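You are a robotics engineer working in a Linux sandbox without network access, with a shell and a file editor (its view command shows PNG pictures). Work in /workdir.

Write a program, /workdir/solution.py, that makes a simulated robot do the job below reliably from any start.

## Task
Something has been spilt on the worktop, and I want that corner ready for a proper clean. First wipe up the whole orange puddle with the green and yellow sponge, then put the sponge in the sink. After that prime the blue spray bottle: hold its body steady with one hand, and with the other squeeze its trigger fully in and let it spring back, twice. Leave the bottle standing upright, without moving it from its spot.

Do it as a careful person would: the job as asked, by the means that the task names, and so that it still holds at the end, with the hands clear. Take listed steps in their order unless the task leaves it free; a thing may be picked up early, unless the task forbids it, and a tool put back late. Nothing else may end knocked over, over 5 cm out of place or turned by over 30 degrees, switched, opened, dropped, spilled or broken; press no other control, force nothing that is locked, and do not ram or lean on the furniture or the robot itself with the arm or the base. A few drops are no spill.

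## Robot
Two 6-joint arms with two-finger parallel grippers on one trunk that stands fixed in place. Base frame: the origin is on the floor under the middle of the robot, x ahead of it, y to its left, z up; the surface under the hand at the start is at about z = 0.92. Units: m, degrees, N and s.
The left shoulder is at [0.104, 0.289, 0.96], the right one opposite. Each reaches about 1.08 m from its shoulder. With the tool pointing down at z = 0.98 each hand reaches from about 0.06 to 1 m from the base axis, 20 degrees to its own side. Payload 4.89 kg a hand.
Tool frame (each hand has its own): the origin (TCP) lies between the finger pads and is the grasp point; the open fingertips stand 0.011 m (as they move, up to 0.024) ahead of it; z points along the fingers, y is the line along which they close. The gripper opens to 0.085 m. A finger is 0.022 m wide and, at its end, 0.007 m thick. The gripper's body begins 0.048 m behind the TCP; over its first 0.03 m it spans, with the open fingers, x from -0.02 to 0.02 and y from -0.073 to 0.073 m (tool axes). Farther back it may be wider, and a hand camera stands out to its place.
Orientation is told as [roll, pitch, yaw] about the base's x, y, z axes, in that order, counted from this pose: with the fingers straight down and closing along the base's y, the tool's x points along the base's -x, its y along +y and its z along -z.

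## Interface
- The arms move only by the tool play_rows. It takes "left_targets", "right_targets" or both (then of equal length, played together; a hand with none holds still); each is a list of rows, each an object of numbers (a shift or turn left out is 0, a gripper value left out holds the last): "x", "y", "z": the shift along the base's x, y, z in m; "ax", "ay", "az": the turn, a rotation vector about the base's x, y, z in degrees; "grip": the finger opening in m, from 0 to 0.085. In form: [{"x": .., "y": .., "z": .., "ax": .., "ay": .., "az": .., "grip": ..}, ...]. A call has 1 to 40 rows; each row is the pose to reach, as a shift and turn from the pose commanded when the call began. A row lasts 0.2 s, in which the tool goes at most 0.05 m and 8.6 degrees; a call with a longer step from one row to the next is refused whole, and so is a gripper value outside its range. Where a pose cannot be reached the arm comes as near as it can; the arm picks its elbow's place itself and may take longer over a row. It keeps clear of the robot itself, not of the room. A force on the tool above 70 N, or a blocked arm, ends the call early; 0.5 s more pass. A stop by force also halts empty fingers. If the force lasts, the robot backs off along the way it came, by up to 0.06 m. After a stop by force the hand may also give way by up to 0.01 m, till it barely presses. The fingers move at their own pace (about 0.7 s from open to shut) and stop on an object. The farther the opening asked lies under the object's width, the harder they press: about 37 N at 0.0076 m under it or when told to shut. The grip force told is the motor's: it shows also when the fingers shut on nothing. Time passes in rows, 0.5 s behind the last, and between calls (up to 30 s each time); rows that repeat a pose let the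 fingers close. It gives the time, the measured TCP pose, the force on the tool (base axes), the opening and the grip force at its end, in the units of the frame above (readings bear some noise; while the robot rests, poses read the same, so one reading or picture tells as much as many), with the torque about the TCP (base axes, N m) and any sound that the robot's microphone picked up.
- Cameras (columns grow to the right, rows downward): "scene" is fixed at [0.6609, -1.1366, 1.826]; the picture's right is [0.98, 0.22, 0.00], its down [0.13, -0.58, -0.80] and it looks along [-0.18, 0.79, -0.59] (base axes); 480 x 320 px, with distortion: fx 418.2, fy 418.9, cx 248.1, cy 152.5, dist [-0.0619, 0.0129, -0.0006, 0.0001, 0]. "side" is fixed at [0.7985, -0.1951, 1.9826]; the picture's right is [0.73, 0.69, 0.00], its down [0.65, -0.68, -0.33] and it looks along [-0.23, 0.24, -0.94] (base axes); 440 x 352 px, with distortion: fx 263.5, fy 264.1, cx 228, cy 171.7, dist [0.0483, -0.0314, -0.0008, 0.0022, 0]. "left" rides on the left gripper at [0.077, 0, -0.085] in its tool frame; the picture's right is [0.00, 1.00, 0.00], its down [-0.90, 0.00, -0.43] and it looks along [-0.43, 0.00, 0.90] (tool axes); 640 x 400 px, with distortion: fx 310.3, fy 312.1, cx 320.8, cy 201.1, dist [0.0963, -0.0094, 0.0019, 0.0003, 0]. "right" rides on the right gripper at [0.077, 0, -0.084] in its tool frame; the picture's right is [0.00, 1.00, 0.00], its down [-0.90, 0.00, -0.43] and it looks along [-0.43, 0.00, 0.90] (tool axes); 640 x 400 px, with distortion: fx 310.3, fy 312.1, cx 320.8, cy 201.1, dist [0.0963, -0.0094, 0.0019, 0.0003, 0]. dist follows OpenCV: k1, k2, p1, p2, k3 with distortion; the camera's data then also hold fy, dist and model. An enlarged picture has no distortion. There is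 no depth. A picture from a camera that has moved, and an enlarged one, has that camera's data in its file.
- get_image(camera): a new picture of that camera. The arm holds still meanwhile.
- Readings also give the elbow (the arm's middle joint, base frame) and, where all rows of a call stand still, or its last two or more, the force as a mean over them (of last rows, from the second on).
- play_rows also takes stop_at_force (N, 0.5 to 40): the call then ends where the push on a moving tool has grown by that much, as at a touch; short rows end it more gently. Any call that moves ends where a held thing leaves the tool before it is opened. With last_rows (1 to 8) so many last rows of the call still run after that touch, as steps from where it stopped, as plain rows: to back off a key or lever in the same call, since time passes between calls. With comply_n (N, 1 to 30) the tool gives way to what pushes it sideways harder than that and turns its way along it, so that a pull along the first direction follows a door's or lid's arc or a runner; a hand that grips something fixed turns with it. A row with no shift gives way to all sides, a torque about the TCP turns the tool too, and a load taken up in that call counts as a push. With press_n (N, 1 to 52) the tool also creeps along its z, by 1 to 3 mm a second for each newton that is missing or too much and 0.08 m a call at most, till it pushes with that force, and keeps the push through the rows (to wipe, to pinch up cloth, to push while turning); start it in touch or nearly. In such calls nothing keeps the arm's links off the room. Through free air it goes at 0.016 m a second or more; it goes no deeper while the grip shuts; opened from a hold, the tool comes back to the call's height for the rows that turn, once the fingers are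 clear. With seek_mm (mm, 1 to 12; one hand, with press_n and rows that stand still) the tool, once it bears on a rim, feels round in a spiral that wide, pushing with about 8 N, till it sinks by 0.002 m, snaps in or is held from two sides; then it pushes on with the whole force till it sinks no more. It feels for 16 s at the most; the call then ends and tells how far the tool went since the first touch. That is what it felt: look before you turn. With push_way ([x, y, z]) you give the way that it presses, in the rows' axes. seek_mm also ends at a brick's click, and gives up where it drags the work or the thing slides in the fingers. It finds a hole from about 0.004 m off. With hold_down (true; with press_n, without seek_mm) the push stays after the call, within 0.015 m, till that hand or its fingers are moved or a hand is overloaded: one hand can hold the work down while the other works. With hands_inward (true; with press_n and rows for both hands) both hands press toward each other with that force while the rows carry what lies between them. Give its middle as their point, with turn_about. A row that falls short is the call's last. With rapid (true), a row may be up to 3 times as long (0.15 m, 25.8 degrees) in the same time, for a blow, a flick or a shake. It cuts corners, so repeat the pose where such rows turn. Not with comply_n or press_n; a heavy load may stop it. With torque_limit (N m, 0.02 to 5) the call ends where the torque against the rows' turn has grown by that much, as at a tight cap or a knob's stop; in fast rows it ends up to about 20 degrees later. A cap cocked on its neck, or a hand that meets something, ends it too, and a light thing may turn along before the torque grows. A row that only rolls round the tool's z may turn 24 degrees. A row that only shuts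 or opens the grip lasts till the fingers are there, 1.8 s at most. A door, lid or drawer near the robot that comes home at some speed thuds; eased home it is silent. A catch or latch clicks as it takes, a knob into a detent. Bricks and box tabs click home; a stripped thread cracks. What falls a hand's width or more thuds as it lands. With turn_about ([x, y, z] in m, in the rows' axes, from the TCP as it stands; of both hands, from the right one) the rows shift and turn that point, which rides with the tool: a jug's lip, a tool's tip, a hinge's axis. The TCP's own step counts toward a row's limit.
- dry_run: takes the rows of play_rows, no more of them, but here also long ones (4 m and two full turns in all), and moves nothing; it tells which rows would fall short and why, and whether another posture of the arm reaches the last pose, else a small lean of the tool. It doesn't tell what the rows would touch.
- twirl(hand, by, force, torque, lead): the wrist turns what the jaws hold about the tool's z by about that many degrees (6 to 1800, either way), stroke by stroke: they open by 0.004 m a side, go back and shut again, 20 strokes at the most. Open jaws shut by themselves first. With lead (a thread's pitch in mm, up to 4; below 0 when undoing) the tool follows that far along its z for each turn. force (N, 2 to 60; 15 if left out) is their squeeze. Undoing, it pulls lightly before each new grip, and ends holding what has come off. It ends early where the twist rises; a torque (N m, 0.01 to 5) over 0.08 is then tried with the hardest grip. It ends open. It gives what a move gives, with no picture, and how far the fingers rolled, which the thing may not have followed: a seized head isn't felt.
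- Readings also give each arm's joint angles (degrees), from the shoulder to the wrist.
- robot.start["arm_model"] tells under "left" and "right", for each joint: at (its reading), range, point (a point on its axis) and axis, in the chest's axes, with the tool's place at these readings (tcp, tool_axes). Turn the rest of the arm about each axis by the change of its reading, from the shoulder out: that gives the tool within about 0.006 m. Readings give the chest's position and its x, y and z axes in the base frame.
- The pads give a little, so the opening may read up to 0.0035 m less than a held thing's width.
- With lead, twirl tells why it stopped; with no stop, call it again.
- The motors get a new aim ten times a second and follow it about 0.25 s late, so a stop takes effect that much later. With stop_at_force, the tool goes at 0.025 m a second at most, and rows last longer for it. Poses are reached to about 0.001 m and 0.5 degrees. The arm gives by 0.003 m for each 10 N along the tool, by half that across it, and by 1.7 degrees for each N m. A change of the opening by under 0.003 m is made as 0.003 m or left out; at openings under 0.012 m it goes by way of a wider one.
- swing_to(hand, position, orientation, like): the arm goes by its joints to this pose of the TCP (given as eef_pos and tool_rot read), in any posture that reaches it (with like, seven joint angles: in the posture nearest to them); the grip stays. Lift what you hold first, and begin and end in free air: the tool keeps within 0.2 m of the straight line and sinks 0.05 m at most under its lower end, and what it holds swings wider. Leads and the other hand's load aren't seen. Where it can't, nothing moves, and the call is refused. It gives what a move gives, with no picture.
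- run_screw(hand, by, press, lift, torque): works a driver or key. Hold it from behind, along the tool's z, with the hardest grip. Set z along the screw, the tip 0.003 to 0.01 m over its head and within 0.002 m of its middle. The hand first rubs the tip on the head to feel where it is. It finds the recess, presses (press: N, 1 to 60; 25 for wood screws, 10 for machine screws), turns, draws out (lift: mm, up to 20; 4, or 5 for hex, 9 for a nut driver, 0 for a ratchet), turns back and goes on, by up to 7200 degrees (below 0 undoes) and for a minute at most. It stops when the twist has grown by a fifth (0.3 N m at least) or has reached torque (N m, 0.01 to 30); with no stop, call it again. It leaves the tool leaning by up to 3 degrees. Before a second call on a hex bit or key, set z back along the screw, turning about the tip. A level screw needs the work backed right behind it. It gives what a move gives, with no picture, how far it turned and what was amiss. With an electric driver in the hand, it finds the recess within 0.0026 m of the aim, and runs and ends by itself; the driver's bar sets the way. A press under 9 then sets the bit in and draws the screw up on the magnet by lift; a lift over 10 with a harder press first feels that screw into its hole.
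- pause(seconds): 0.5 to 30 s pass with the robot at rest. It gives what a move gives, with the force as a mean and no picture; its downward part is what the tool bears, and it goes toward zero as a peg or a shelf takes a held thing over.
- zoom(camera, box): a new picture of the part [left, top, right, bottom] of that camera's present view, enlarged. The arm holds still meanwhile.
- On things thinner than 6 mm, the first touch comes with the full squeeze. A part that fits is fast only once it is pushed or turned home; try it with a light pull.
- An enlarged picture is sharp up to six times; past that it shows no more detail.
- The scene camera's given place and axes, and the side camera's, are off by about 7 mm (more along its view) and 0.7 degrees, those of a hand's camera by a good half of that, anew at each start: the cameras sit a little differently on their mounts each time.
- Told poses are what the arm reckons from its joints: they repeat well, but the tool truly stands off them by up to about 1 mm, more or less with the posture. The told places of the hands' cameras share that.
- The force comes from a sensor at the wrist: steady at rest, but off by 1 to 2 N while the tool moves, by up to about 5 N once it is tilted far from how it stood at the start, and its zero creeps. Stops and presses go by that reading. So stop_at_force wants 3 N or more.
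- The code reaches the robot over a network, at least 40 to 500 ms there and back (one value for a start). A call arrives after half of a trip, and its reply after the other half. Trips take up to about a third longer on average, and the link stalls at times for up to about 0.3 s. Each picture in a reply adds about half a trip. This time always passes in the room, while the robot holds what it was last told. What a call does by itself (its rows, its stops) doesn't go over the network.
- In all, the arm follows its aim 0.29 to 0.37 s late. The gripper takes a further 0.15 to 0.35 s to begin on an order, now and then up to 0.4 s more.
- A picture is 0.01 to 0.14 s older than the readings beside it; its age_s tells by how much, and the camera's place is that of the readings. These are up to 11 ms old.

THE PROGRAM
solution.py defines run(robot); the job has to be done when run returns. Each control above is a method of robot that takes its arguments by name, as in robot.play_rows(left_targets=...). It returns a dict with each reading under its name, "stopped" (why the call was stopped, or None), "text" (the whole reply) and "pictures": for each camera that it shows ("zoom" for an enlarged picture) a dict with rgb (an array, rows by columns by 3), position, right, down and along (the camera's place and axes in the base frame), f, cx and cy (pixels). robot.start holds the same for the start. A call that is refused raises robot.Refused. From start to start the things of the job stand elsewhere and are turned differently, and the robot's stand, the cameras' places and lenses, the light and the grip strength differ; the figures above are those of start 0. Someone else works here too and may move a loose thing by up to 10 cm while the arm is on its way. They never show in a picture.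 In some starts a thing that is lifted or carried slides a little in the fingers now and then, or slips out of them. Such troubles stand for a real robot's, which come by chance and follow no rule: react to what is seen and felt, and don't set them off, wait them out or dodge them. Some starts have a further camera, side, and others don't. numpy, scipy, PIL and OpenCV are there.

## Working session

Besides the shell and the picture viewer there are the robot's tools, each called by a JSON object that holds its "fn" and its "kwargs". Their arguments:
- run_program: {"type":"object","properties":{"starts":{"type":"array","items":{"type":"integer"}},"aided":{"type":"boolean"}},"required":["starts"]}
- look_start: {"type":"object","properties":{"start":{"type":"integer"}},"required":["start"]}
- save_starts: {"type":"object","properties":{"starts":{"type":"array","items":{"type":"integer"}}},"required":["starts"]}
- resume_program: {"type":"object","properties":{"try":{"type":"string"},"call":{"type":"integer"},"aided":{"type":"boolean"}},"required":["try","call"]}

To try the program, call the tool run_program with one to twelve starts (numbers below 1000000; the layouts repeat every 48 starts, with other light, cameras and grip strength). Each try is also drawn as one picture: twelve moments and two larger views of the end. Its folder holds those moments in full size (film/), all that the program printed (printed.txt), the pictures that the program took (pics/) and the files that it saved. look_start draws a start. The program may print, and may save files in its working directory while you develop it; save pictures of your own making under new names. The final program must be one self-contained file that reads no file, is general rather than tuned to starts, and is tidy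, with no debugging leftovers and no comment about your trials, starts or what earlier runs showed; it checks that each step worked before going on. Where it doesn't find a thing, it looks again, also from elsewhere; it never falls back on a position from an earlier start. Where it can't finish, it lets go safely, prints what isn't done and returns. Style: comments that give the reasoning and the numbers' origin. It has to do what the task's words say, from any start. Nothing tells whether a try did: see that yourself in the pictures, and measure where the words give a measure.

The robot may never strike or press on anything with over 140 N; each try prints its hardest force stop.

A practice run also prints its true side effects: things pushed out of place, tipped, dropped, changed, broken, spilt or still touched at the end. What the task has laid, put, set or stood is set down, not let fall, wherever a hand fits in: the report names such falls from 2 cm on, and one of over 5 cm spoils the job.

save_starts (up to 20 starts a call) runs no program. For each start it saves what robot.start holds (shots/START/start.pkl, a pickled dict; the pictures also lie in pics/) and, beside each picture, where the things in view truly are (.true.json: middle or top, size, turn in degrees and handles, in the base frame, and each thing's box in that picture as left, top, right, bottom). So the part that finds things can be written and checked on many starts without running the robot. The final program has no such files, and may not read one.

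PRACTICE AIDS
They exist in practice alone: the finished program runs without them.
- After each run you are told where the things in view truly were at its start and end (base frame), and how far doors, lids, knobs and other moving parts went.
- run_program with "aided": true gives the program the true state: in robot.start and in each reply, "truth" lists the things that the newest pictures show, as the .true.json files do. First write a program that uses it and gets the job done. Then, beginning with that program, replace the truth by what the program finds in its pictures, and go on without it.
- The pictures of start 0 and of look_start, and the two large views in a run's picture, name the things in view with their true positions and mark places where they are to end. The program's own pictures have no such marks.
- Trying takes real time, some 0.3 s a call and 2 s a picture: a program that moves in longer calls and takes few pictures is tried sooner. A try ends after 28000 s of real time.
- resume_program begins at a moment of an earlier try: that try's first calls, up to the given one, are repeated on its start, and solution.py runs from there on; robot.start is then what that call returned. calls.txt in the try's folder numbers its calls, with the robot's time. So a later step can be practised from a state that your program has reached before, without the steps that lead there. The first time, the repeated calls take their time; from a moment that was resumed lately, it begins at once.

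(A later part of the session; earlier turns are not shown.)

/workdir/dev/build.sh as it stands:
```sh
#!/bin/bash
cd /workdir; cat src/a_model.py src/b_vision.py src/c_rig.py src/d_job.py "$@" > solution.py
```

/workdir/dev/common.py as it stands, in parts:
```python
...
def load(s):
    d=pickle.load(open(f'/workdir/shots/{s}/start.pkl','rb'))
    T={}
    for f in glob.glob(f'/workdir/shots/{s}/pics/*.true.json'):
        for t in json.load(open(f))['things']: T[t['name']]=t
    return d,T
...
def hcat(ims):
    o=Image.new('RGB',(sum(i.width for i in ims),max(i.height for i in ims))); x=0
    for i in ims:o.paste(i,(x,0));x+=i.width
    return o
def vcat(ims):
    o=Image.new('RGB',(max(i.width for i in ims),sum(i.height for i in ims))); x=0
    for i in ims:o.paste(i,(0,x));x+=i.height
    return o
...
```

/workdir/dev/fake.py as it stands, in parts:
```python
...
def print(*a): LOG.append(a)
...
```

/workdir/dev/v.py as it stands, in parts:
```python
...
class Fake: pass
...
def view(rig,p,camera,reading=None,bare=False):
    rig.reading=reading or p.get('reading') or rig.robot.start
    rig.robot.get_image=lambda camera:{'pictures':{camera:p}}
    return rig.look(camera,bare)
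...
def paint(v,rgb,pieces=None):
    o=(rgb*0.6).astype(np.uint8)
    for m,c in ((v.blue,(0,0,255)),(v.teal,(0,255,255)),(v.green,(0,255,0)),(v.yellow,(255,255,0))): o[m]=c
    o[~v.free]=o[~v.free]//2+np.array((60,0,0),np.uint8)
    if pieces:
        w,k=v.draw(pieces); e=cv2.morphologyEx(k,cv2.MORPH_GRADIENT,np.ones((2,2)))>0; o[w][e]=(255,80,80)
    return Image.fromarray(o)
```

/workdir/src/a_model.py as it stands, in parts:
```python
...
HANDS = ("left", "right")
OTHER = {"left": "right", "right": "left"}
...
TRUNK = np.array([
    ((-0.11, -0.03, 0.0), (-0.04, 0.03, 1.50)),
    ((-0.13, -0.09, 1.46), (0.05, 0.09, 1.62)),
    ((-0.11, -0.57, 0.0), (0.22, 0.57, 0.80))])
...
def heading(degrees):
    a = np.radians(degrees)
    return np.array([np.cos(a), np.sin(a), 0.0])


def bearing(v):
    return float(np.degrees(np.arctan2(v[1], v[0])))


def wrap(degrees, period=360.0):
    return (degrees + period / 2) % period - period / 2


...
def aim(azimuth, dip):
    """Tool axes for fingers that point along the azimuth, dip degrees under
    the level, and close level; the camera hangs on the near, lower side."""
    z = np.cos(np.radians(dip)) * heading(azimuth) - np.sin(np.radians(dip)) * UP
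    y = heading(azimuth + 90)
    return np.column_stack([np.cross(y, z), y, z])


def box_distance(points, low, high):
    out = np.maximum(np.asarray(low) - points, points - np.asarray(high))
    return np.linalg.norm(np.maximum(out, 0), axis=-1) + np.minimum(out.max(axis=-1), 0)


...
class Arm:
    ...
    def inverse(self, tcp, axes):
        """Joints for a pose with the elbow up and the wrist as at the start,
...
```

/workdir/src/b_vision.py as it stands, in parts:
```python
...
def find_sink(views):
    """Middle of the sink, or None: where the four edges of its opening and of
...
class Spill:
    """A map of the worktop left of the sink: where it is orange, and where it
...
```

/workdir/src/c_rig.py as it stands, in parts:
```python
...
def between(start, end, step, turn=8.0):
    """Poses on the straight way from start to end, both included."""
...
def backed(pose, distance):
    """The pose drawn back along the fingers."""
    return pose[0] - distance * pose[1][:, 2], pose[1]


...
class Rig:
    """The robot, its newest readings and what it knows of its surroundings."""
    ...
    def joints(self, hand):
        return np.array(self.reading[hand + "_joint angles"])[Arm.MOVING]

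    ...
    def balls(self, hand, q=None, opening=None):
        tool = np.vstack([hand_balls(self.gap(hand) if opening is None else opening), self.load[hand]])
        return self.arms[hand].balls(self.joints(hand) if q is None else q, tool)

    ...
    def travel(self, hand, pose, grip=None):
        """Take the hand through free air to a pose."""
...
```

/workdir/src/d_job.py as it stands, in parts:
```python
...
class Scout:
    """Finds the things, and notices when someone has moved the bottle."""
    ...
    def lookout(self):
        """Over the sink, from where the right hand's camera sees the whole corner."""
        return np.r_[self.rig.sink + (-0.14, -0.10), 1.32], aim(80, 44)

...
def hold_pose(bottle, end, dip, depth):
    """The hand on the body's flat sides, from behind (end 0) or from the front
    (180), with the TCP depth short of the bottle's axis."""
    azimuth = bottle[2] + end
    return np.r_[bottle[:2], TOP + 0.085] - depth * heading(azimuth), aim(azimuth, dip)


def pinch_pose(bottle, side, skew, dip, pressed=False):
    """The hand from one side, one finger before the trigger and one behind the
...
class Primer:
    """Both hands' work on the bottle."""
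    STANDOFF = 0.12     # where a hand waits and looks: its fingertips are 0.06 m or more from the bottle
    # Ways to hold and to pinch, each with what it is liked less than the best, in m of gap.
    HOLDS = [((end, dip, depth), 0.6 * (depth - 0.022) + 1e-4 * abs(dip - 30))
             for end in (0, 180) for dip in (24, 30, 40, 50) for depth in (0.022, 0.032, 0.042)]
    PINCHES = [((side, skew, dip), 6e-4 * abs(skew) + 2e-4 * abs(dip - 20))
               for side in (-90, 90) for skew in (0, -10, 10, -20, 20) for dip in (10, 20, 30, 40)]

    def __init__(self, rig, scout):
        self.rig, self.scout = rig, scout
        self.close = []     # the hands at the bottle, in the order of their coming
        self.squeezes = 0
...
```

```bash
cd /workdir; sed -i 's/0.6 \* (depth - 0.022)/1.2 * (depth - 0.022)/' src/d_job.py; cat > dev/x_log.py <<'E'


import pickle, sys, time
def note(*a):
    with open('log.txt','a') as f: print(*[np.round(x,4).tolist() if isinstance(x,(np.ndarray,float)) else x for x in a],file=f)
class Spy:
    def __init__(s,r): s.r=r; s.start=r.start; s.Refused=r.Refused; s.last={}; s.reading=r.start; s.shots=[]; s.truth(r.start)
    def truth(s,r):
        for t in r.get('truth') or []:
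            if t['name']=='sponge':
                c=np.array(t['corners'])[:,:2]; e=sorted([c[1]-c[0],c[3]-c[0],c[2]-c[0]],key=np.linalg.norm); v=(t['centre'],round(wrap(bearing(e[1]),180)),t['top_z'])
            elif t['name']=='glass cleaner spray':
                y=t['yaw']+180; v=((np.array(t['centre'])-0.003*heading(y)).round(3).tolist(),wrap(y),t['tilt'])
            elif 'trigger' in t['name']: v=t['now']
            else: continue
            if s.last.get(t['name'])!=v: note('        TRUE',t['name'],v); s.last[t['name']]=v
    def who(s):
        f=sys._getframe(2); n=[]
        while f and len(n)<3:
            if f.f_code.co_name not in('play','<lambda>','<listcomp>','<genexpr>'): n.append(f.f_code.co_name)
            f=f.f_back
        return '<'.join(n)
    def tell(s,r,hs,w):
        s.reading=r
        for h in hs: note('%6.1f'%r['t'],w,h,r[h+'_eef_pos'],r[h+'_tool_rot'],'F',r[h+'_ft_force'],'gap',r[h+'_finger_gap'],r[h+'_gripper_force'],r['stopped'] or '',*[(k,r[k]) for k in r if 'sound' in k])
        return r
    def play_rows(s,**k): return s.tell(s.r.play_rows(**k),[h for h in HANDS if h+'_targets' in k],s.who())
    def pause(s,**k): return s.tell(s.r.pause(**k),HANDS,s.who())
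    def get_image(s,camera):
        r=s.r.get_image(camera=camera); note('    pic',len(s.shots),camera,s.who()); s.truth(r)
        p=dict(r['pictures'][camera]); p.update(camera=camera,truth=r.get('truth'),reading={k:v for k,v in s.reading.items() if k not in('pictures','truth')}); s.shots.append(p)
        return r
def _spy(name,show):
    f=globals()[name]
    def g(*a,**k):
        r=f(*a,**k); note('        '+name,None if r is None else show(r)); return r
    globals()[name]=g
for _n in ('find_sink','find_bottle','follow_bottle','mounting_error'): _spy(_n,lambda r:np.round(r,4).tolist())
_spy('find_sponge',lambda r:(r.foot.round(4).tolist(),round(wrap(r.yaw,180)),r.size.tolist()))
_tidy=Spill.tidy
def _t(s): _tidy(s); note('        spill mm2',4*int(s.orange.sum()),'site',4*int(s.site.sum()),'unseen',4*int((s.site&~s.seen).sum()))
Spill.tidy=_t
_run=run
def run(robot):
    s=Spy(robot)
    try: _run(s)
    finally: pickle.dump({'start':robot.start,'shots':s.shots},open('spy.pkl','wb'))
E
dev/build.sh dev/x_log.py; cd dev; export OMP_NUM_THREADS=1 OPENBLAS_NUM_THREADS=1; timeout 570 python fake.py 0 > fake0.txt; cut -c1-260 fake0.txt
```

```text
0 | 0 | t131 pics30 strokes2 left0.0% minb0.011 high0.22 far0.000 cpu6 | plan ('left', (180, 24, 0.022), (-90, 0, 10)) | All done.
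1 | 0 | t133 pics30 strokes2 left0.0% minb0.010 high0.14 far0.000 cpu4 | plan ('right', (0, 40, 0.022), (-90, 0, 20)) | All done.
2 | 0 | t 80 pics15 strokes2 left0.0% minb0.038 high0.13 far0.000 cpu3 | plan None | Stopping: the two hands cannot both reach the bottle. | Not done: prime the bottle and leave it on its spot.
3 | 0 | t156 pics37 strokes2 left0.0% minb0.011 high0.22 far0.000 cpu5 | plan ('left', (0, 24, 0.022), (-90, 0, 30)) | Looking again: the left hand has no free way to [0.64 0.32 1.05]. | plan ('left', (0, 24, 0.022), (-90, 0, 30)) | All done.
4 | 0 | t 81 pics14 strokes3 left0.0% minb0.086 high0.12 far0.000 cpu3 | Stopping: the hand has no room in the sink. | Not done: put the sponge in the sink; prime the bottle and leave it on its spot.
5 | 0 | t146 pics30 strokes2 left0.0% minb0.012 high0.18 far0.000 cpu5 | plan ('left', (180, 24, 0.022), (-90, 0, 10)) | All done.
6 | 0 | t148 pics31 strokes3 left0.0% minb0.011 high0.14 far0.000 cpu5 | plan ('right', (0, 24, 0.022), (-90, 0, 20)) | All done.
7 | 0 | t148 pics30 strokes2 left0.0% minb0.012 high0.12 far0.000 cpu4 | plan ('right', (0, 24, 0.022), (90, 0, 20)) | All done.
8 | 0 | t135 pics30 strokes2 left0.0% minb0.012 high0.14 far0.000 cpu4 | plan ('right', (180, 24, 0.042), (90, 0, 20)) | All done.
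9 | 0 | t146 pics30 strokes2 left0.0% minb0.012 high0.17 far0.000 cpu4 | plan ('left', (0, 24, 0.022), (-90, 0, 20)) | All done.
10 | 0 | t133 pics30 strokes2 left0.0% minb0.012 high0.22 far0.000 cpu6 | plan ('right', (0, 24, 0.022), (-90, 0, 20)) | All done.
11 | 0 | t 66 pics13 strokes2 left0.0% minb0.090 high0.12 far0.000 cpu3 | Stopping: the hand has no room in the sink. | Not done: put the sponge in the sink; prime the bottle and leave it on its spot.
12 | 0 | t136 pics31 strokes2 left0.0% minb0.009 high0.12 far0.000 cpu4 | plan ('left', (0, 24, 0.022), (90, 0, 20)) | All done.
13 | 0 | t 68 pics13 strokes2 left0.0% minb0.066 high0.12 far0.000 cpu3 | Stopping: the hand has no room in the sink. | Not done: put the sponge in the sink; prime the bottle and leave it on its spot.
14 | 0 | t255 pics41 strokes9 left0.0% minb0.011 high0.12 far0.000 cpu9 | plan ('right', (180, 24, 0.022), (-90, 0, 30)) | All done.
15 | 0 | t129 pics30 strokes2 left0.0% minb0.004 high0.12 far0.000 cpu4 | plan ('left', (180, 24, 0.022), (-90, -10, 20)) | All done.
16 | 0 | t159 pics54 strokes2 left0.0% minb0.074 high0.18 far0.000 cpu7 | plan ('right', (0, 24, 0.022), (90, 0, 20)) | Looking again: the right hand has no free way to [0.52 0.37 1.05]. | plan ('right', (0, 24, 0.022), (90, 0, 20)) | Looking again: the right 
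17 | 0 | t153 pics30 strokes2 left0.0% minb0.012 high0.12 far0.000 cpu4 | plan ('right', (0, 24, 0.022), (-90, 0, 20)) | All done.
18 | 0 | t156 pics31 strokes2 left0.0% minb0.012 high0.35 far0.000 cpu6 | plan ('left', (180, 24, 0.022), (-90, 0, 10)) | All done.
19 | 0 | t130 pics30 strokes2 left0.0% minb0.012 high0.13 far0.000 cpu4 | plan ('right', (180, 24, 0.022), (90, 0, 10)) | All done.
20 | 0 | t148 pics30 strokes2 left0.0% minb0.012 high0.13 far0.000 cpu4 | plan ('left', (180, 24, 0.022), (-90, 0, 10)) | All done.
21 | 0 | t 74 pics14 strokes2 left0.0% minb0.027 high0.12 far0.000 cpu3 | Stopping: the hand has no room in the sink. | Not done: put the sponge in the sink; prime the bottle and leave it on its spot.
22 | 0 | t141 pics30 strokes2 left0.0% minb0.010 high0.14 far0.000 cpu4 | plan ('right', (180, 24, 0.022), (90, 0, 20)) | All done.
23 | 0 | t 80 pics13 strokes2 left0.0% minb0.028 high0.12 far0.000 cpu3 | Stopping: the hand has no room in the sink. | Not done: put the sponge in the sink; prime the bottle and leave it on its spot.
24 | 0 | t 70 pics13 strokes2 left0.0% minb0.014 high0.12 far0.000 cpu3 | Stopping: the hand has no room in the sink. | Not done: put the sponge in the sink; prime the bottle and leave it on its spot.
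25 | 0 | t149 pics37 strokes2 left0.0% minb0.007 high0.40 far0.000 cpu8 | Looking again: the left hand has no free way to [0.55 0.51 1.01]. | plan ('left', (0, 24, 0.022), (90, 0, 20)) | All done.
26 | 0 | t133 pics30 strokes2 left0.0% minb0.012 high0.25 far0.000 cpu6 | plan ('right', (180, 24, 0.022), (90, 0, 20)) | All done.
27 | 0 | t153 pics31 strokes3 left0.0% minb0.012 high0.15 far0.000 cpu4 | plan ('right', (0, 24, 0.022), (-90, 0, 20)) | All done.
28 | 0 | t134 pics30 strokes2 left0.0% minb0.012 high0.14 far0.000 cpu4 | plan ('right', (0, 24, 0.022), (-90, 0, 20)) | All done.
29 | 0 | t138 pics30 strokes2 left0.0% minb0.012 high0.16 far0.000 cpu5 | plan ('left', (0, 24, 0.022), (90, 0, 20)) | All done.
30 | 0 | t149 pics31 strokes3 left0.0% minb0.006 high0.12 far0.000 cpu4 | plan ('left', (180, 24, 0.022), (-90, 0, 20)) | All done.
31 | 0 | t 75 pics15 strokes2 left0.0% minb0.087 high0.13 far0.000 cpu3 | plan None | Stopping: the two hands cannot both reach the bottle. | Not done: prime the bottle and leave it on its spot.
32 | 0 | t145 pics30 strokes2 left0.0% minb-0.003 high0.33 far0.000 cpu5 | plan ('left', (0, 24, 0.022), (-90, -20, 20)) | All done.
33 | 0 | t135 pics30 strokes2 left0.0% minb0.011 high0.14 far0.000 cpu5 | plan ('left', (0, 30, 0.032), (90, 0, 30)) | All done.
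34 | 0 | t 76 pics16 strokes2 left0.0% minb0.029 high0.15 far0.000 cpu3 | plan None | Stopping: the two hands cannot both reach the bottle. | Not done: prime the bottle and leave it on its spot.
35 | 0 | t 66 pics13 strokes2 left0.0% minb0.127 high0.12 far0.000 cpu3 | Stopping: the hand has no room in the sink. | Not done: put the sponge in the sink; prime the bottle and leave it on its spot.
36 | 0 | t171 pics55 strokes3 left0.0% minb0.010 high0.12 far0.000 cpu9 | plan ('right', (0, 30, 0.022), (90, 0, 30)) | Looking again: the right hand has no free way to [0.3  0.3  1.07]. | plan ('right', (0, 30, 0.022), (90, 0, 30)) | Looking again: the right 
37 | 0 | t134 pics30 strokes2 left0.0% minb0.012 high0.15 far0.000 cpu4 | plan ('right', (180, 24, 0.022), (90, 0, 20)) | All done.
38 | 0 | t132 pics30 strokes2 left0.0% minb0.012 high0.12 far0.000 cpu4 | plan ('left', (180, 24, 0.022), (-90, 0, 10)) | All done.
40 | 0 | t156 pics31 strokes3 left0.0% minb0.010 high0.21 far0.000 cpu8 | plan ('left', (180, 24, 0.022), (-90, 0, 10)) | All done.
41 | 0 | t145 pics37 strokes2 left0.0% minb0.011 high0.41 far0.000 cpu7 | Looking again: the left hand has no free way to [0.52 0.48 1.01]. | plan ('left', (0, 24, 0.022), (90, 0, 30)) | All done.
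42 | 0 | t136 pics31 strokes2 left0.0% minb0.012 high0.16 far0.000 cpu5 | plan ('right', (180, 24, 0.022), (90, 0, 20)) | All done.
43 | 0 | t135 pics30 strokes2 left0.0% minb0.012 high0.14 far0.000 cpu4 | plan ('right', (180, 24, 0.022), (90, 0, 20)) | All done.
44 | 0 | t149 pics30 strokes2 left0.0% minb0.012 high0.15 far0.000 cpu4 | plan ('right', (180, 24, 0.022), (90, 0, 20)) | All done.
45 | 0 | t153 pics31 strokes3 left0.0% minb0.015 high0.17 far0.000 cpu4 | plan ('left', (0, 50, 0.042), (-90, 0, 20)) | All done.
46 | 0 | t133 pics30 strokes2 left0.0% minb0.012 high0.14 far0.000 cpu5 | plan ('left', (180, 24, 0.022), (-90, 0, 10)) | All done.
47 | 0 | t131 pics30 strokes2 left0.0% minb0.004 high0.19 far0.000 cpu5 | plan ('right', (180, 24, 0.022), (90, 10, 20)) | All done.
```

{"fn": "run_program", "kwargs": {"starts": [0,14], "aided": true}}

```text
start 0: the program ran to its end; ended at 637 s after 392 calls; force stops 0; side effects: none; picture: runs/009_start0/film.png
truly, at the start (base frame, m): sponge middle [0.408, 0.108, 0.936]; sink top [0.614, -0.253, 0.736], turned -90.0 degrees; glass cleaner spray middle [0.541, 0.221, 1.055], turned -3.0 degrees; glass cleaner spray trigger middle [0.504, 0.223, 1.145], turned to -0.0 degrees (shut 0.0, open 20.0); deodorant can button middle [0.844, 0.622, 1.134], slid to -0.0 (shut 0.0, open 0.003)
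truly, at the end (base frame, m): sponge middle [0.612, -0.135, 0.752]; sink top [0.614, -0.253, 0.736], turned -90.0 degrees; glass cleaner spray middle [0.539, 0.22, 1.055], turned -5.0 degrees; glass cleaner spray trigger middle [0.502, 0.224, 1.145], turned to -0.0 degrees (shut 0.0, open 20.0); tap spout middle [0.841, -0.296, 1.143], turned to 0.0 degrees (shut 0.0, open -70.0)
truly, parts that move: glass cleaner spray trigger turns from 0 (shut) to 20 (open) degrees: -0 at the start, -0 to 20 on the way, -0 at the end; deodorant can button slides from 0 (shut) to 3 (open) mm: -0 at the start, -0 to -0 on the way, -0 at the end; tap spout turns from 0 (shut) to -70 (open) degrees: 0 at the start, 0 to 0 on the way, 0 at the end; cotton bud box lid turns from 0 (shut) to 110 (open) degrees: -0 at the start, -0 to -0 on the way, -0 at the end; air freshener can button slides from 0 (shut) to 3 (open) mm: -0 at the start, -0 to -0 on the way, -0 at the end; tap lever turns from 0 (shut) to 28 (open) degrees: -0 at the start, -0 to -0 on the way, -0 at the end; hand soap bottle pump slides from 0 (shut) to 13 (open) mm: -0 at the start, -0 to -0 on the way, -0 at the end
Looking again: the hand did not get round the sponge.
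Looking again: the hand did not get round the sponge.
Looking again: the hand did not get round the sponge.
Looking again: the hand did not get round the sponge.
Looking again: the hand did not get round the sponge.
Looking again: the hand did not get round the sponge.
Looking again: the hand did not get round the sponge.
Looking again: the right hand fell short of its aim.
Looking again: the right hand has no free way to [0.41 0.23 1.05].
Looking again: the right hand fell short of its aim.
Looking again: the right hand has no free way to [0.41 0.23 1.05].
All done.

start 14: the program ran to its end; ended at 441 s after 230 calls; force stops 0; side effects: sponge was laid on the spill, not wiped over it; picture: runs/009_start14/film.png
truly, at the start (base frame, m): sponge middle [0.4, 0.181, 0.936]; sink top [0.564, -0.152, 0.736], turned -90.0 degrees; glass cleaner spray middle [0.356, 0.393, 1.055], turned 44.0 degrees; glass cleaner spray trigger middle [0.329, 0.368, 1.145], turned to -0.0 degrees (shut 0.0, open 20.0); tap spout middle [0.791, -0.196, 1.143], turned to 0.0 degrees (shut 0.0, open -70.0); tap lever middle [0.791, -0.129, 1.011], turned to -0.0 degrees (shut 0.0, open 28.0); deodorant can button middle [0.794, 0.722, 1.134], slid to -0.0 (shut 0.0, open 0.003); tall beaker middle [0.794, -0.5, 0.985], turned -88.0 degrees; small tile brush middle [0.727, -0.534, 0.943], turned -80.0 degrees
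truly, at the end (base frame, m): sponge middle [0.4, 0.181, 0.936]; sink top [0.564, -0.152, 0.736], turned -90.0 degrees; glass cleaner spray middle [0.356, 0.393, 1.055], turned 44.0 degrees; glass cleaner spray trigger middle [0.329, 0.368, 1.145], turned to -0.0 degrees (shut 0.0, open 20.0); china duck middle [0.77, 0.161, 0.985], turned -50.0 degrees; nail brush middle [0.777, 0.152, 0.966], turned -50.0 degrees; tap spout middle [0.791, -0.196, 1.143], turned to 0.0 degrees (shut 0.0, open -70.0); sink plug middle [0.444, -0.132, 0.75], turned -90.0 degrees
truly, parts that move: glass cleaner spray trigger turns from 0 (shut) to 20 (open) degrees: -0 at the start, -0 to -0 on the way, -0 at the end; tap spout turns from 0 (shut) to -70 (open) degrees: 0 at the start, 0 to 0 on the way, 0 at the end; tap lever turns from 0 (shut) to 28 (open) degrees: -0 at the start, -0 to -0 on the way, -0 at the end; deodorant can button slides from 0 (shut) to 3 (open) mm: -0 at the start, -0 to -0 on the way, -0 at the end; hand soap bottle pump slides from 0 (shut) to 13 (open) mm: -0 at the start, -0 to -0 on the way, -0 at the end
Looking again: the hand did not get round the sponge.
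Looking again: the sponge is not where it was.
Looking again: the sponge is not where it was.
Looking again: the sponge is not where it was.
Looking again: the hand did not get round the sponge.
Looking again: the sponge is not where it was.
Looking again: the sponge is not where it was.
Looking again: the hand did not get round the sponge.
Stopping: too much went wrong in a row.
Not done: wipe up the whole puddle; put the sponge in the sink; prime the bottle and leave it on its spot.
```

```bash
cd /workdir; head -70 runs/009_start0/log.txt | cut -c1-220; grep -n "fell\|right" runs/009_start0/log.txt | grep -v pic | tail -22 | cut -c1-200
```

```text
        TRUE sponge ([0.408, 0.108, 0.936], 51, 0.952)
        TRUE glass cleaner spray ([0.544, 0.221, 1.055], 177.0, 0)
        TRUE glass cleaner spray trigger -0.0
        mounting_error [-0.0008, 0.0002, -0.0035]
        mounting_error [-0.0015, -0.0012, -0.0025]
   2.8 line<find_sink<run left [0.5, 0.4259, 1.34] [0.0, 0.0, 0.0] F [0.1, 0.4, -0.2] gap 0.0852 0.0 
   4.5 line<find_sink<run right [0.3855, -0.0428, 1.3397] [0.0, 0.0, 0.0] F [-0.3, -0.2, -0.5] gap 0.0852 0.1 
   7.1 travel<find_sink<run right [0.4904, -0.1993, 1.3708] [0.0, 7.7, 0.1] F [0.3, 0.1, -0.4] gap 0.0852 0.1 
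    pic 0 right look<find_sink<run
        find_sink [0.612, -0.254]
  12.9 travel<survey<work right [0.4716, -0.3537, 1.3192] [0.1, -45.6, 79.9] F [-0.7, 1.6, 0.6] gap 0.0852 0.0 
  16.5 travel<survey<work left [0.4625, 0.1058, 1.3602] [0.1, 7.8, 0.2] F [0.1, 0.2, -0.2] gap 0.0852 0.1 
    pic 1 left look<survey<work
  20.2 travel<survey<work left [0.4617, 0.4059, 1.36] [0.1, 8.0, -0.3] F [-0.3, 0.2, -0.2] gap 0.0852 0.1 
    pic 2 left look<survey<work
    pic 3 right look<survey<work
        follow_bottle [0.5445, 0.221, 177.0]
        find_bottle [0.5445, 0.221, 177.0]
        follow_bottle [0.5465, 0.2285, 179.0]
        find_sponge ([0.4085, 0.1085, 0.92], 51, [0.09, 0.06, 0.032])
        spill mm2 6468 site 13964 unseen 0
  25.8 travel<come_down_on_sponge<take left [0.4047, 0.104, 1.061] [-0.3, -14.9, 51.1] F [0.3, 0.8, -0.8] gap 0.0852 0.1 
    pic 4 right look<watch_bottle<come_down_on_sponge
        follow_bottle [0.5465, 0.2285, 179.0]
    pic 5 left look<come_down_on_sponge<take
        find_sponge ([0.408, 0.1085, 0.92], 51, [0.09, 0.06, 0.032])
  28.2 line<come_down_on_sponge<take left [0.4043, 0.104, 0.9908] [-0.1, -14.9, 51.1] F [-0.1, 0.5, -0.4] gap 0.0852 0.2 
    pic 6 right look<watch_bottle<come_down_on_sponge
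        follow_bottle [0.5465, 0.2285, 179.0]
    pic 7 left look<come_down_on_sponge<take
        find_sponge ([0.408, 0.109, 0.92], 51, [0.09, 0.06, 0.032])
  31.1 line<come_down_on_sponge<take left [0.4047, 0.1041, 0.951] [-0.1, -14.9, 51.1] F [-0.2, 0.3, -0.7] gap 0.0852 0.0 
    pic 8 left look<come_down_on_sponge<take
        find_sponge ([0.4055, 0.106, 0.92], -10, [0.09, 0.06, 0.032])
  33.9 line<come_down_on_sponge<take left [0.404, 0.1041, 1.0609] [0.3, -15.2, 51.0] F [0.1, 0.4, -1.0] gap 0.0852 0.1 
  37.8 travel<come_down_on_sponge<take left [0.3992, 0.1074, 1.0614] [0.1, -14.9, -10.4] F [0.3, 0.2, 0.4] gap 0.0852 0.1 
    pic 9 right look<watch_bottle<come_down_on_sponge
        follow_bottle [0.5465, 0.2285, 179.0]
    pic 10 left look<come_down_on_sponge<take
        find_sponge ([0.4085, 0.1085, 0.92], 51, [0.09, 0.06, 0.032])
  39.3 line<come_down_on_sponge<take left [0.3992, 0.1074, 1.0613] [0.0, -14.8, -10.4] F [0.6, 0.0, 0.1] gap 0.0852 0.1 
  43.2 travel<come_down_on_sponge<take left [0.4057, 0.1041, 1.06] [-0.3, -15.1, 50.8] F [-0.1, 0.6, -0.9] gap 0.0852 0.0 
    pic 11 right look<watch_bottle<come_down_on_sponge
        follow_bottle [0.5465, 0.2285, 179.0]
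    pic 12 left look<come_down_on_sponge<take
        find_sponge ([0.409, 0.108, 0.92], 50, [0.09, 0.06, 0.032])
  45.5 line<come_down_on_sponge<take left [0.4051, 0.1029, 0.991] [0.0, -15.1, 49.8] F [0.1, 0.5, -0.4] gap 0.0852 0.0 
    pic 13 right look<watch_bottle<come_down_on_sponge
        follow_bottle [0.547, 0.2285, 179.0]
    pic 14 left look<come_down_on_sponge<take
        find_sponge ([0.408, 0.109, 0.92], 50, [0.09, 0.06, 0.032])
  48.5 line<come_down_on_sponge<take left [0.4038, 0.1043, 0.9512] [0.0, -15.1, 49.8] F [0.0, 0.0, -0.7] gap 0.0852 0.0 
    pic 15 left look<come_down_on_sponge<take
        find_sponge ([0.4065, 0.105, 0.92], -13, [0.09, 0.06, 0.032])
  51.3 line<come_down_on_sponge<take left [0.4036, 0.1046, 1.061] [0.0, -15.1, 50.2] F [-0.3, 0.4, -1.0] gap 0.0852 0.1 
  55.4 travel<come_down_on_sponge<take left [0.4011, 0.1062, 1.0611] [0.2, -14.6, -12.5] F [0.3, -0.4, 0.4] gap 0.0852 0.1 
    pic 16 right look<watch_bottle<come_down_on_sponge
        follow_bottle [0.5465, 0.2285, 179.0]
    pic 17 left look<come_down_on_sponge<take
        find_sponge ([0.4075, 0.1075, 0.92], 50, [0.09, 0.06, 0.032])
  56.9 line<come_down_on_sponge<take left [0.4008, 0.1063, 1.0611] [0.0, -15.2, -13.0] F [0.1, 0.1, 0.3] gap 0.0852 0.1 
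  58.5 rest<recover<persist left [0.4008, 0.1063, 1.0611] [0.0, -15.2, -13.0] F [0.2, 0.0, 0.4] gap 0.0852 0.0 
  58.5 rest<recover<persist right [0.4718, -0.3545, 1.3191] [0.1, -45.6, 79.9] F [-0.6, 0.4, 0.7] gap 0.0852 0.0 
  60.2 grip<release<recover left [0.4008, 0.1063, 1.0611] [0.0, -15.2, -13.0] F [0.4, 0.2, 0.2] gap 0.0852 0.1 
  61.8 travel<survey<work right [0.4718, -0.3536, 1.3201] [0.4, -46.1, 79.7] F [0.7, 0.5, 0.5] gap 0.0852 0.0 
    pic 18 right look<survey<work
    pic 19 scene look<survey<work
    pic 20 side look<survey<work
        follow_bottle [0.544, 0.223, 177.0]
        find_bottle [0.544, 0.223, 177.0]
506:plan ('right', (180, 24, 0.022), (-90, 0, 10))
513: 500.9 travel<survey<work right [0.4721, -0.354, 1.3201] [0.2, -46.0, 79.8] F [-0.5, 0.6, 0.6] gap 0.0852 0.1 
527:plan ('right', (180, 24, 0.022), (90, 0, 10))
534: 529.5 travel<prime<work right [0.4495, 0.2064, 1.0589] [-13.7, -61.9, 10.1] F [-1.6, -1.2, -0.6] gap 0.0852 0.1 
535: 537.7 travel<survey<work right [0.4722, -0.3536, 1.32] [0.3, -46.1, 79.8] F [-0.9, 1.2, 0.1] gap 0.0852 0.0 
550:plan ('right', (180, 24, 0.022), (-90, 0, 10))
557: 562.0 travel<survey<work right [0.4716, -0.3542, 1.3198] [0.3, -46.1, 79.8] F [-0.6, 0.9, 0.5] gap 0.0852 0.1 
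578: 588.1 travel<prime<work right [0.5179, 0.1036, 1.1482] [-0.9, -79.8, 86.4] F [0.0, 1.2, 1.5] gap 0.0852 0.2 
591: 598.2 line<prime<work right [0.5251, 0.1601, 1.1366] [0.2, -80.0, 86.3] F [-0.4, 1.1, 1.3] gap 0.0852 0.1 
595: 601.0 line<prime<work right [0.5274, 0.2186, 1.1272] [0.3, -79.9, 86.8] F [-0.3, 0.9, 1.2] gap 0.0852 0.1 
596: 602.1 line<pump<prime right [0.5271, 0.2184, 1.1261] [0.3, -80.0, 86.4] F [-0.6, 1.2, 1.3] gap 0.0684 0.1 
597: 603.2 line<pump<prime right [0.534, 0.2171, 1.1265] [-2.6, -79.9, 89.1] F [-1.1, -0.4, 1.4] gap 0.052 36.9 
599: 604.6 rest<pump<prime right [0.5341, 0.2175, 1.1263] [-5.3, -79.9, 91.3] F [0.3, 0.7, 1.3] gap 0.052 37.0 
605: 606.0 line<pump<prime right [0.5267, 0.2187, 1.1276] [5.9, -80.0, 81.6] F [0.0, 1.5, 1.7] gap 0.0852 0.1 
607: 607.6 rest<pump<prime right [0.5269, 0.2186, 1.1274] [6.0, -80.0, 81.5] F [-0.2, 1.5, 1.4] gap 0.0852 0.2 
613: 609.0 line<pump<prime right [0.5275, 0.2186, 1.1264] [-0.4, -79.9, 87.2] F [0.0, 1.0, 1.3] gap 0.068 0.1 
614: 610.7 line<pump<prime right [0.5342, 0.2167, 1.1262] [-5.8, -80.2, 92.4] F [1.0, 0.2, 1.2] gap 0.0516 36.6 
616: 612.1 rest<pump<prime right [0.5348, 0.2174, 1.1263] [-7.1, -80.2, 93.3] F [3.1, -0.3, 0.9] gap 0.0516 37.5 
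622: 613.5 line<pump<prime right [0.5259, 0.2189, 1.1277] [6.9, -80.0, 80.4] F [-0.5, 1.0, 1.2] gap 0.0852 0.1 
624: 615.1 rest<pump<prime right [0.5261, 0.2189, 1.1274] [7.0, -79.9, 80.3] F [-0.1, 1.1, 1.5] gap 0.0852 0.0 
630: 618.3 withdraw<prime<work right [0.5208, 0.1003, 1.1484] [7.0, -80.0, 80.3] F [0.2, 1.7, 0.8] gap 0.0852 0.0 
638: 629.9 travel<work<persist right [0.4723, -0.3539, 1.3206] [-0.1, -45.8, 80.2] F [-0.9, 1.0, 0.7] gap 0.0852 0.1 
```

```bash
cd /workdir; sed -n 500,545p runs/009_start0/log.txt | cut -c1-200; cat > dev/spy.py <<'E'
from v import *
import sys
def spy(tag):
    D=pickle.load(open(sorted(glob.glob('/workdir/runs/*%s/spy.pkl'%tag))[-1],'rb')); r=Fake(); r.start=D['start']; return Rig(r),D['shots']
if __name__=='__main__':
    rig,S=spy(sys.argv[1]); ims=[]
    for a in sys.argv[2:]:
        i=int(a.rstrip('p')); p=S[i]
        im=paint(view(rig,p,p['camera']),p['rgb']) if a.endswith('p') else Image.fromarray(p['rgb'])
        im=im.resize((640,400)); ImageDraw.Draw(im).text((4,4),a+' '+p['camera'],fill='yellow'); ims.append(im)
    vcat([hcat(ims[i:i+3]) for i in range(0,len(ims),3)]).save('/workdir/dev/a.png')
E
cd dev; python spy.py 009_start0 5 7 8 5p 7p 8p; grep -n "" ../runs/009_start0/calls.txt | sed -n 315,325p | cut -c1-400
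```

```text
 488.6 travel<survey<work left [0.4626, 0.406, 1.3605] [0.1, 7.9, 0.0] F [-0.6, 0.0, -0.1] gap 0.0852 0.1 
    pic 162 left look<survey<work
    pic 163 right look<survey<work
        follow_bottle [0.545, 0.221, 178.0]
        find_bottle [0.545, 0.221, 178.0]
        follow_bottle [0.547, 0.23, 178.0]
plan ('right', (180, 24, 0.022), (-90, 0, 10))
    pic 164 right look<watch_bottle<prime
        follow_bottle [0.547, 0.23, 178.0]
 497.5 travel<prime<work left [0.5249, 0.1038, 1.1475] [-1.5, -80.0, 89.6] F [-0.4, 1.3, -4.8] gap 0.0852 0.1 
    pic 165 left look<follow<prime
    pic 166 right look<follow<prime
        follow_bottle [0.543, 0.219, 184.0]
 500.9 travel<survey<work right [0.4721, -0.354, 1.3201] [0.2, -46.0, 79.8] F [-0.5, 0.6, 0.6] gap 0.0852 0.1 
    pic 167 right look<survey<work
    pic 168 scene look<survey<work
    pic 169 side look<survey<work
        follow_bottle [0.5435, 0.223, 166.0]
        find_bottle [0.5435, 0.223, 166.0]
 508.8 travel<survey<work left [0.462, 0.1063, 1.36] [-0.3, 8.0, -0.1] F [-0.9, -0.3, -0.1] gap 0.0852 0.0 
    pic 170 left look<survey<work
 512.6 travel<survey<work left [0.462, 0.4059, 1.3598] [0.3, 7.8, -0.1] F [-1.0, -0.3, 0.1] gap 0.0852 0.0 
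    pic 171 left look<survey<work
    pic 172 right look<survey<work
        follow_bottle [0.5445, 0.221, 177.0]
        find_bottle [0.5445, 0.221, 177.0]
        follow_bottle [0.547, 0.229, 177.0]
plan ('right', (180, 24, 0.022), (90, 0, 10))
    pic 173 right look<watch_bottle<prime
        follow_bottle [0.547, 0.229, 177.0]
 521.0 travel<prime<work left [0.5354, 0.3394, 1.1479] [-1.2, -79.7, -92.0] F [0.3, -2.8, 3.5] gap 0.0852 0.0 
    pic 174 left look<follow<prime
    pic 175 right look<follow<prime
        follow_bottle [0.543, 0.224, 174.0]
 529.5 travel<prime<work right [0.4495, 0.2064, 1.0589] [-13.7, -61.9, 10.1] F [-1.6, -1.2, -0.6] gap 0.0852 0.1 
 537.7 travel<survey<work right [0.4722, -0.3536, 1.32] [0.3, -46.1, 79.8] F [-0.9, 1.2, 0.1] gap 0.0852 0.0 
    pic 176 right look<survey<work
        TRUE glass cleaner spray ([0.542, 0.221, 1.055], 174.0, 0)
    pic 177 scene look<survey<work
    pic 178 side look<survey<work
        follow_bottle [0.5425, 0.222, 174.0]
        find_bottle [0.5425, 0.222, 174.0]
 546.5 travel<survey<work left [0.4619, 0.1062, 1.36] [0.1, 7.9, -0.2] F [-0.5, 0.2, -0.6] gap 0.0852 0.2 
    pic 179 left look<survey<work
 550.3 travel<survey<work left [0.4618, 0.4056, 1.3601] [0.2, 8.1, 0.3] F [-0.5, -0.6, -0.3] gap 0.0852 0.2 
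    pic 180 left look<survey<work
315:315 488.9 s get_image
316:316 489.5 s get_image
317:317 497.5 s play_rows
318:318 497.6 s get_image
319:319 497.7 s get_image
320:320 500.9 s play_rows
321:321 501.0 s get_image
322:322 501.2 s get_image
323:323 501.4 s get_image
324:324 508.8 s play_rows
325:325 508.9 s get_image
```

View /workdir/dev/a.png

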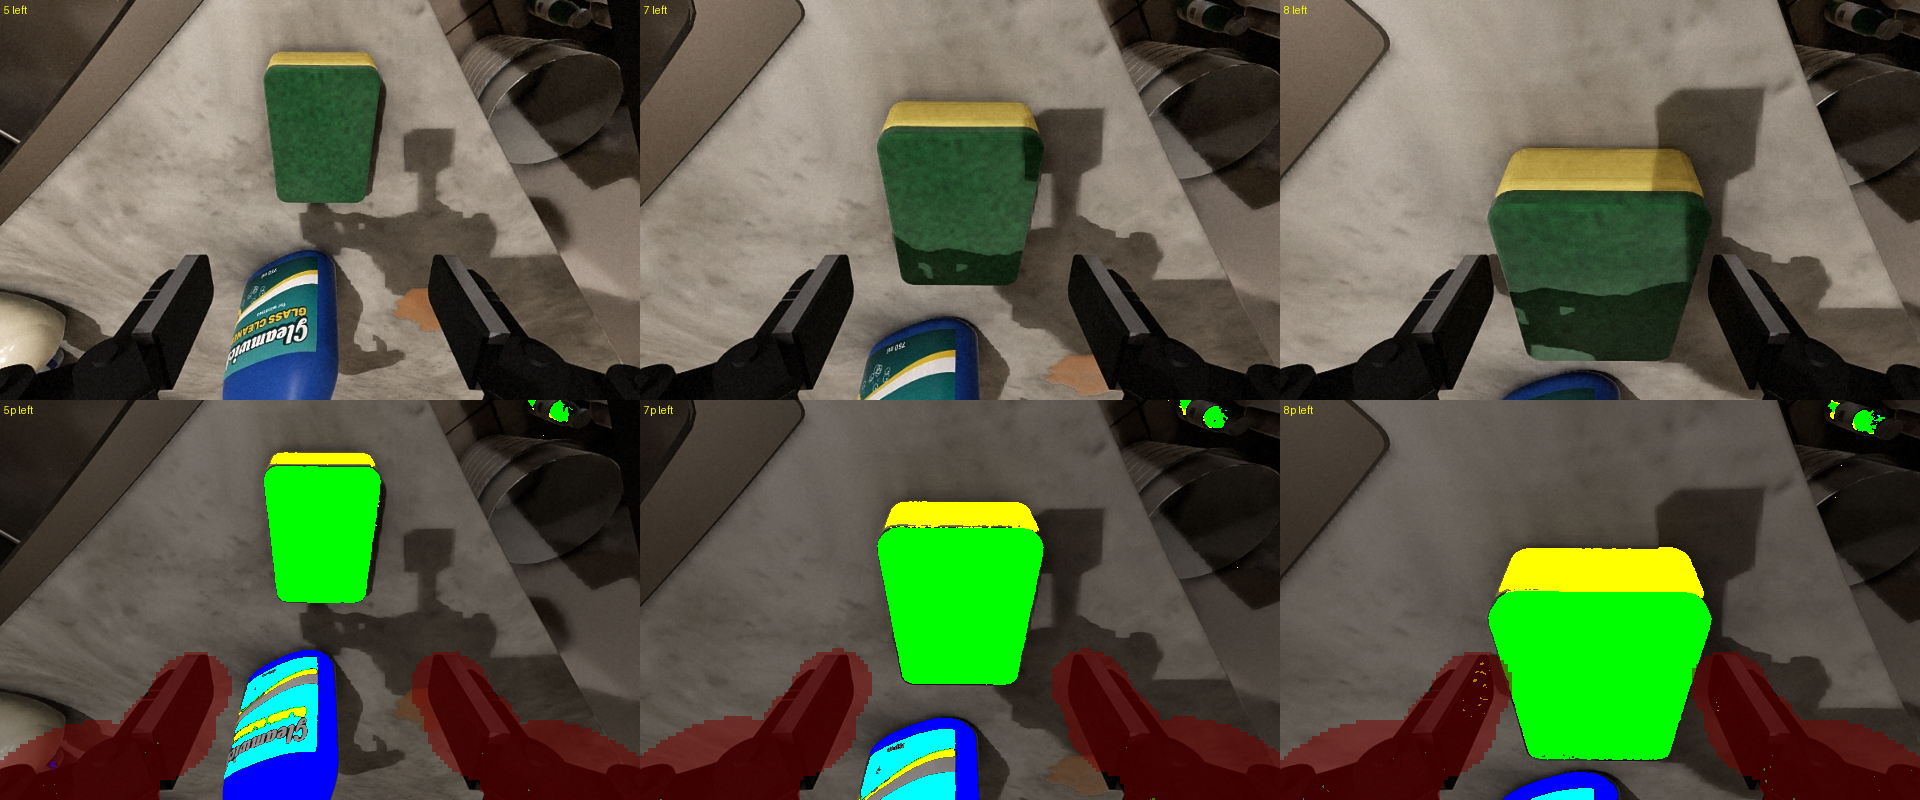

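```bash
cd /workdir; cat > dev/x5.py <<'E'


def note(*a):
    with open('log.txt','a') as f: print(*[np.round(x,4).tolist() if isinstance(x,(np.ndarray,float)) else x for x in a],file=f)
def rows_to(rig,h,poses):
    tcp,axes=rig.pose(h); out=[]
    for p,R in poses:
        t=Rotation.from_matrix(R@axes.T).as_rotvec(degrees=True); out.append(dict(zip(("x","y","z","ax","ay","az"),map(float,np.r_[p-tcp,t]))))
    return out
def partgap(rig,h,q):
    C,r,p=rig.balls(h,q); D,s,o=rig.balls(OTHER[h]); G=np.linalg.norm(C[0][:,None]-D[0],axis=-1)-r[:,None]-s
    i,j=np.unravel_index(G.argmin(),G.shape)
    T=(box_distance(C[0][:,None],TRUNK[:,0],TRUNK[:,1])-r[:,None]); k,l=np.unravel_index(T.argmin(),T.shape)
    return round(G[i,j],3),int(p[i]),int(o[j]),'trunk',round(T[k,l],3),int(p[k]),int(l)
def run(robot):
    rig=Rig(robot); sc=Scout(rig); sc.find_sink(); rig.bottle=b=np.array([0.544,0.221,177.])
    rig.travel('right',sc.lookout())
    rig.travel('left',backed(pinch_pose(b,90,0,10),0.12))
    note('left',rig.joints('left'))
    first=True
    for dip in (24,40):
      for d in (0,0.03,0.06,0.09,0.12,0.15):
        pose=backed(hold_pose(b,180,dip,0.022),d); q=rig.arms['right'].inverse(*pose)
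        if q is None: continue
        r=robot.dry_run(right_targets=rows_to(rig,'right',between(rig.pose('right'),pose,0.1,20)[1:]))
        if first: note({k:v for k,v in r.items()}); first=False
        note(dip,d,q,partgap(rig,'right',q),r['text'][:700])
    g=np.random.default_rng(1); n=0
    while n<40:
        pose=(g.uniform((0.25,0.0,1.0),(0.6,0.45,1.35)),aim(g.uniform(-30,120),g.uniform(10,90))); q=rig.arms['right'].inverse(*pose)
        if q is None: continue
        pg=partgap(rig,'right',q)
        if not -0.01<min(pg[0],pg[4])<0.07: continue
        n+=1
        r=robot.dry_run(right_targets=rows_to(rig,'right',[pose]))
        note(pg,r['text'][:400].replace('\n',' '))
E
cat src/a_model.py src/b_vision.py src/c_rig.py src/d_job.py dev/x5.py > solution.py
```

```text
(no output)
```

{"fn": "run_program", "kwargs": {"starts": [0], "aided": true}}

```text
start 0: the program ran to its end; ended at 25 s after 58 calls; force stops 0; side effects: sponge was laid on the spill, not wiped over it; picture: runs/010_start0/film.png
truly, at the start (base frame, m): sponge middle [0.408, 0.108, 0.936]; sink top [0.614, -0.253, 0.736], turned -90.0 degrees; glass cleaner spray middle [0.541, 0.221, 1.055], turned -3.0 degrees; glass cleaner spray trigger middle [0.504, 0.223, 1.145], turned to -0.0 degrees (shut 0.0, open 20.0); deodorant can button middle [0.844, 0.622, 1.134], slid to -0.0 (shut 0.0, open 0.003)
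truly, at the end (base frame, m): sponge middle [0.408, 0.108, 0.936]; sink top [0.614, -0.253, 0.736], turned -90.0 degrees; glass cleaner spray middle [0.541, 0.221, 1.055], turned -3.0 degrees; glass cleaner spray trigger middle [0.504, 0.223, 1.145], turned to -0.0 degrees (shut 0.0, open 20.0); tap spout middle [0.841, -0.296, 1.143], turned to 0.0 degrees (shut 0.0, open -70.0); deodorant can button middle [0.844, 0.622, 1.134], slid to -0.0 (shut 0.0, open 0.003); hand soap bottle pump middle [0.902, 0.123, 1.084], slid to -0.0 (shut 0.0, open 0.013); china duck middle [0.82, 0.061, 0.985], turned -50.0 degrees; deodorant can middle [0.844, 0.622, 1.025], turned -40.0 degrees; nail brush middle [0.827, 0.051, 0.966], turned -50.0 degrees
truly, parts that move: glass cleaner spray trigger turns from 0 (shut) to 20 (open) degrees: -0 at the start, -0 to -0 on the way, -0 at the end; deodorant can button slides from 0 (shut) to 3 (open) mm: -0 at the start, -0 to -0 on the way, -0 at the end; tap spout turns from 0 (shut) to -70 (open) degrees: 0 at the start, 0 to 0 on the way, 0 at the end; hand soap bottle pump slides from 0 (shut) to 13 (open) mm: -0 at the start, -0 to -0 on the way, -0 at the end
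```

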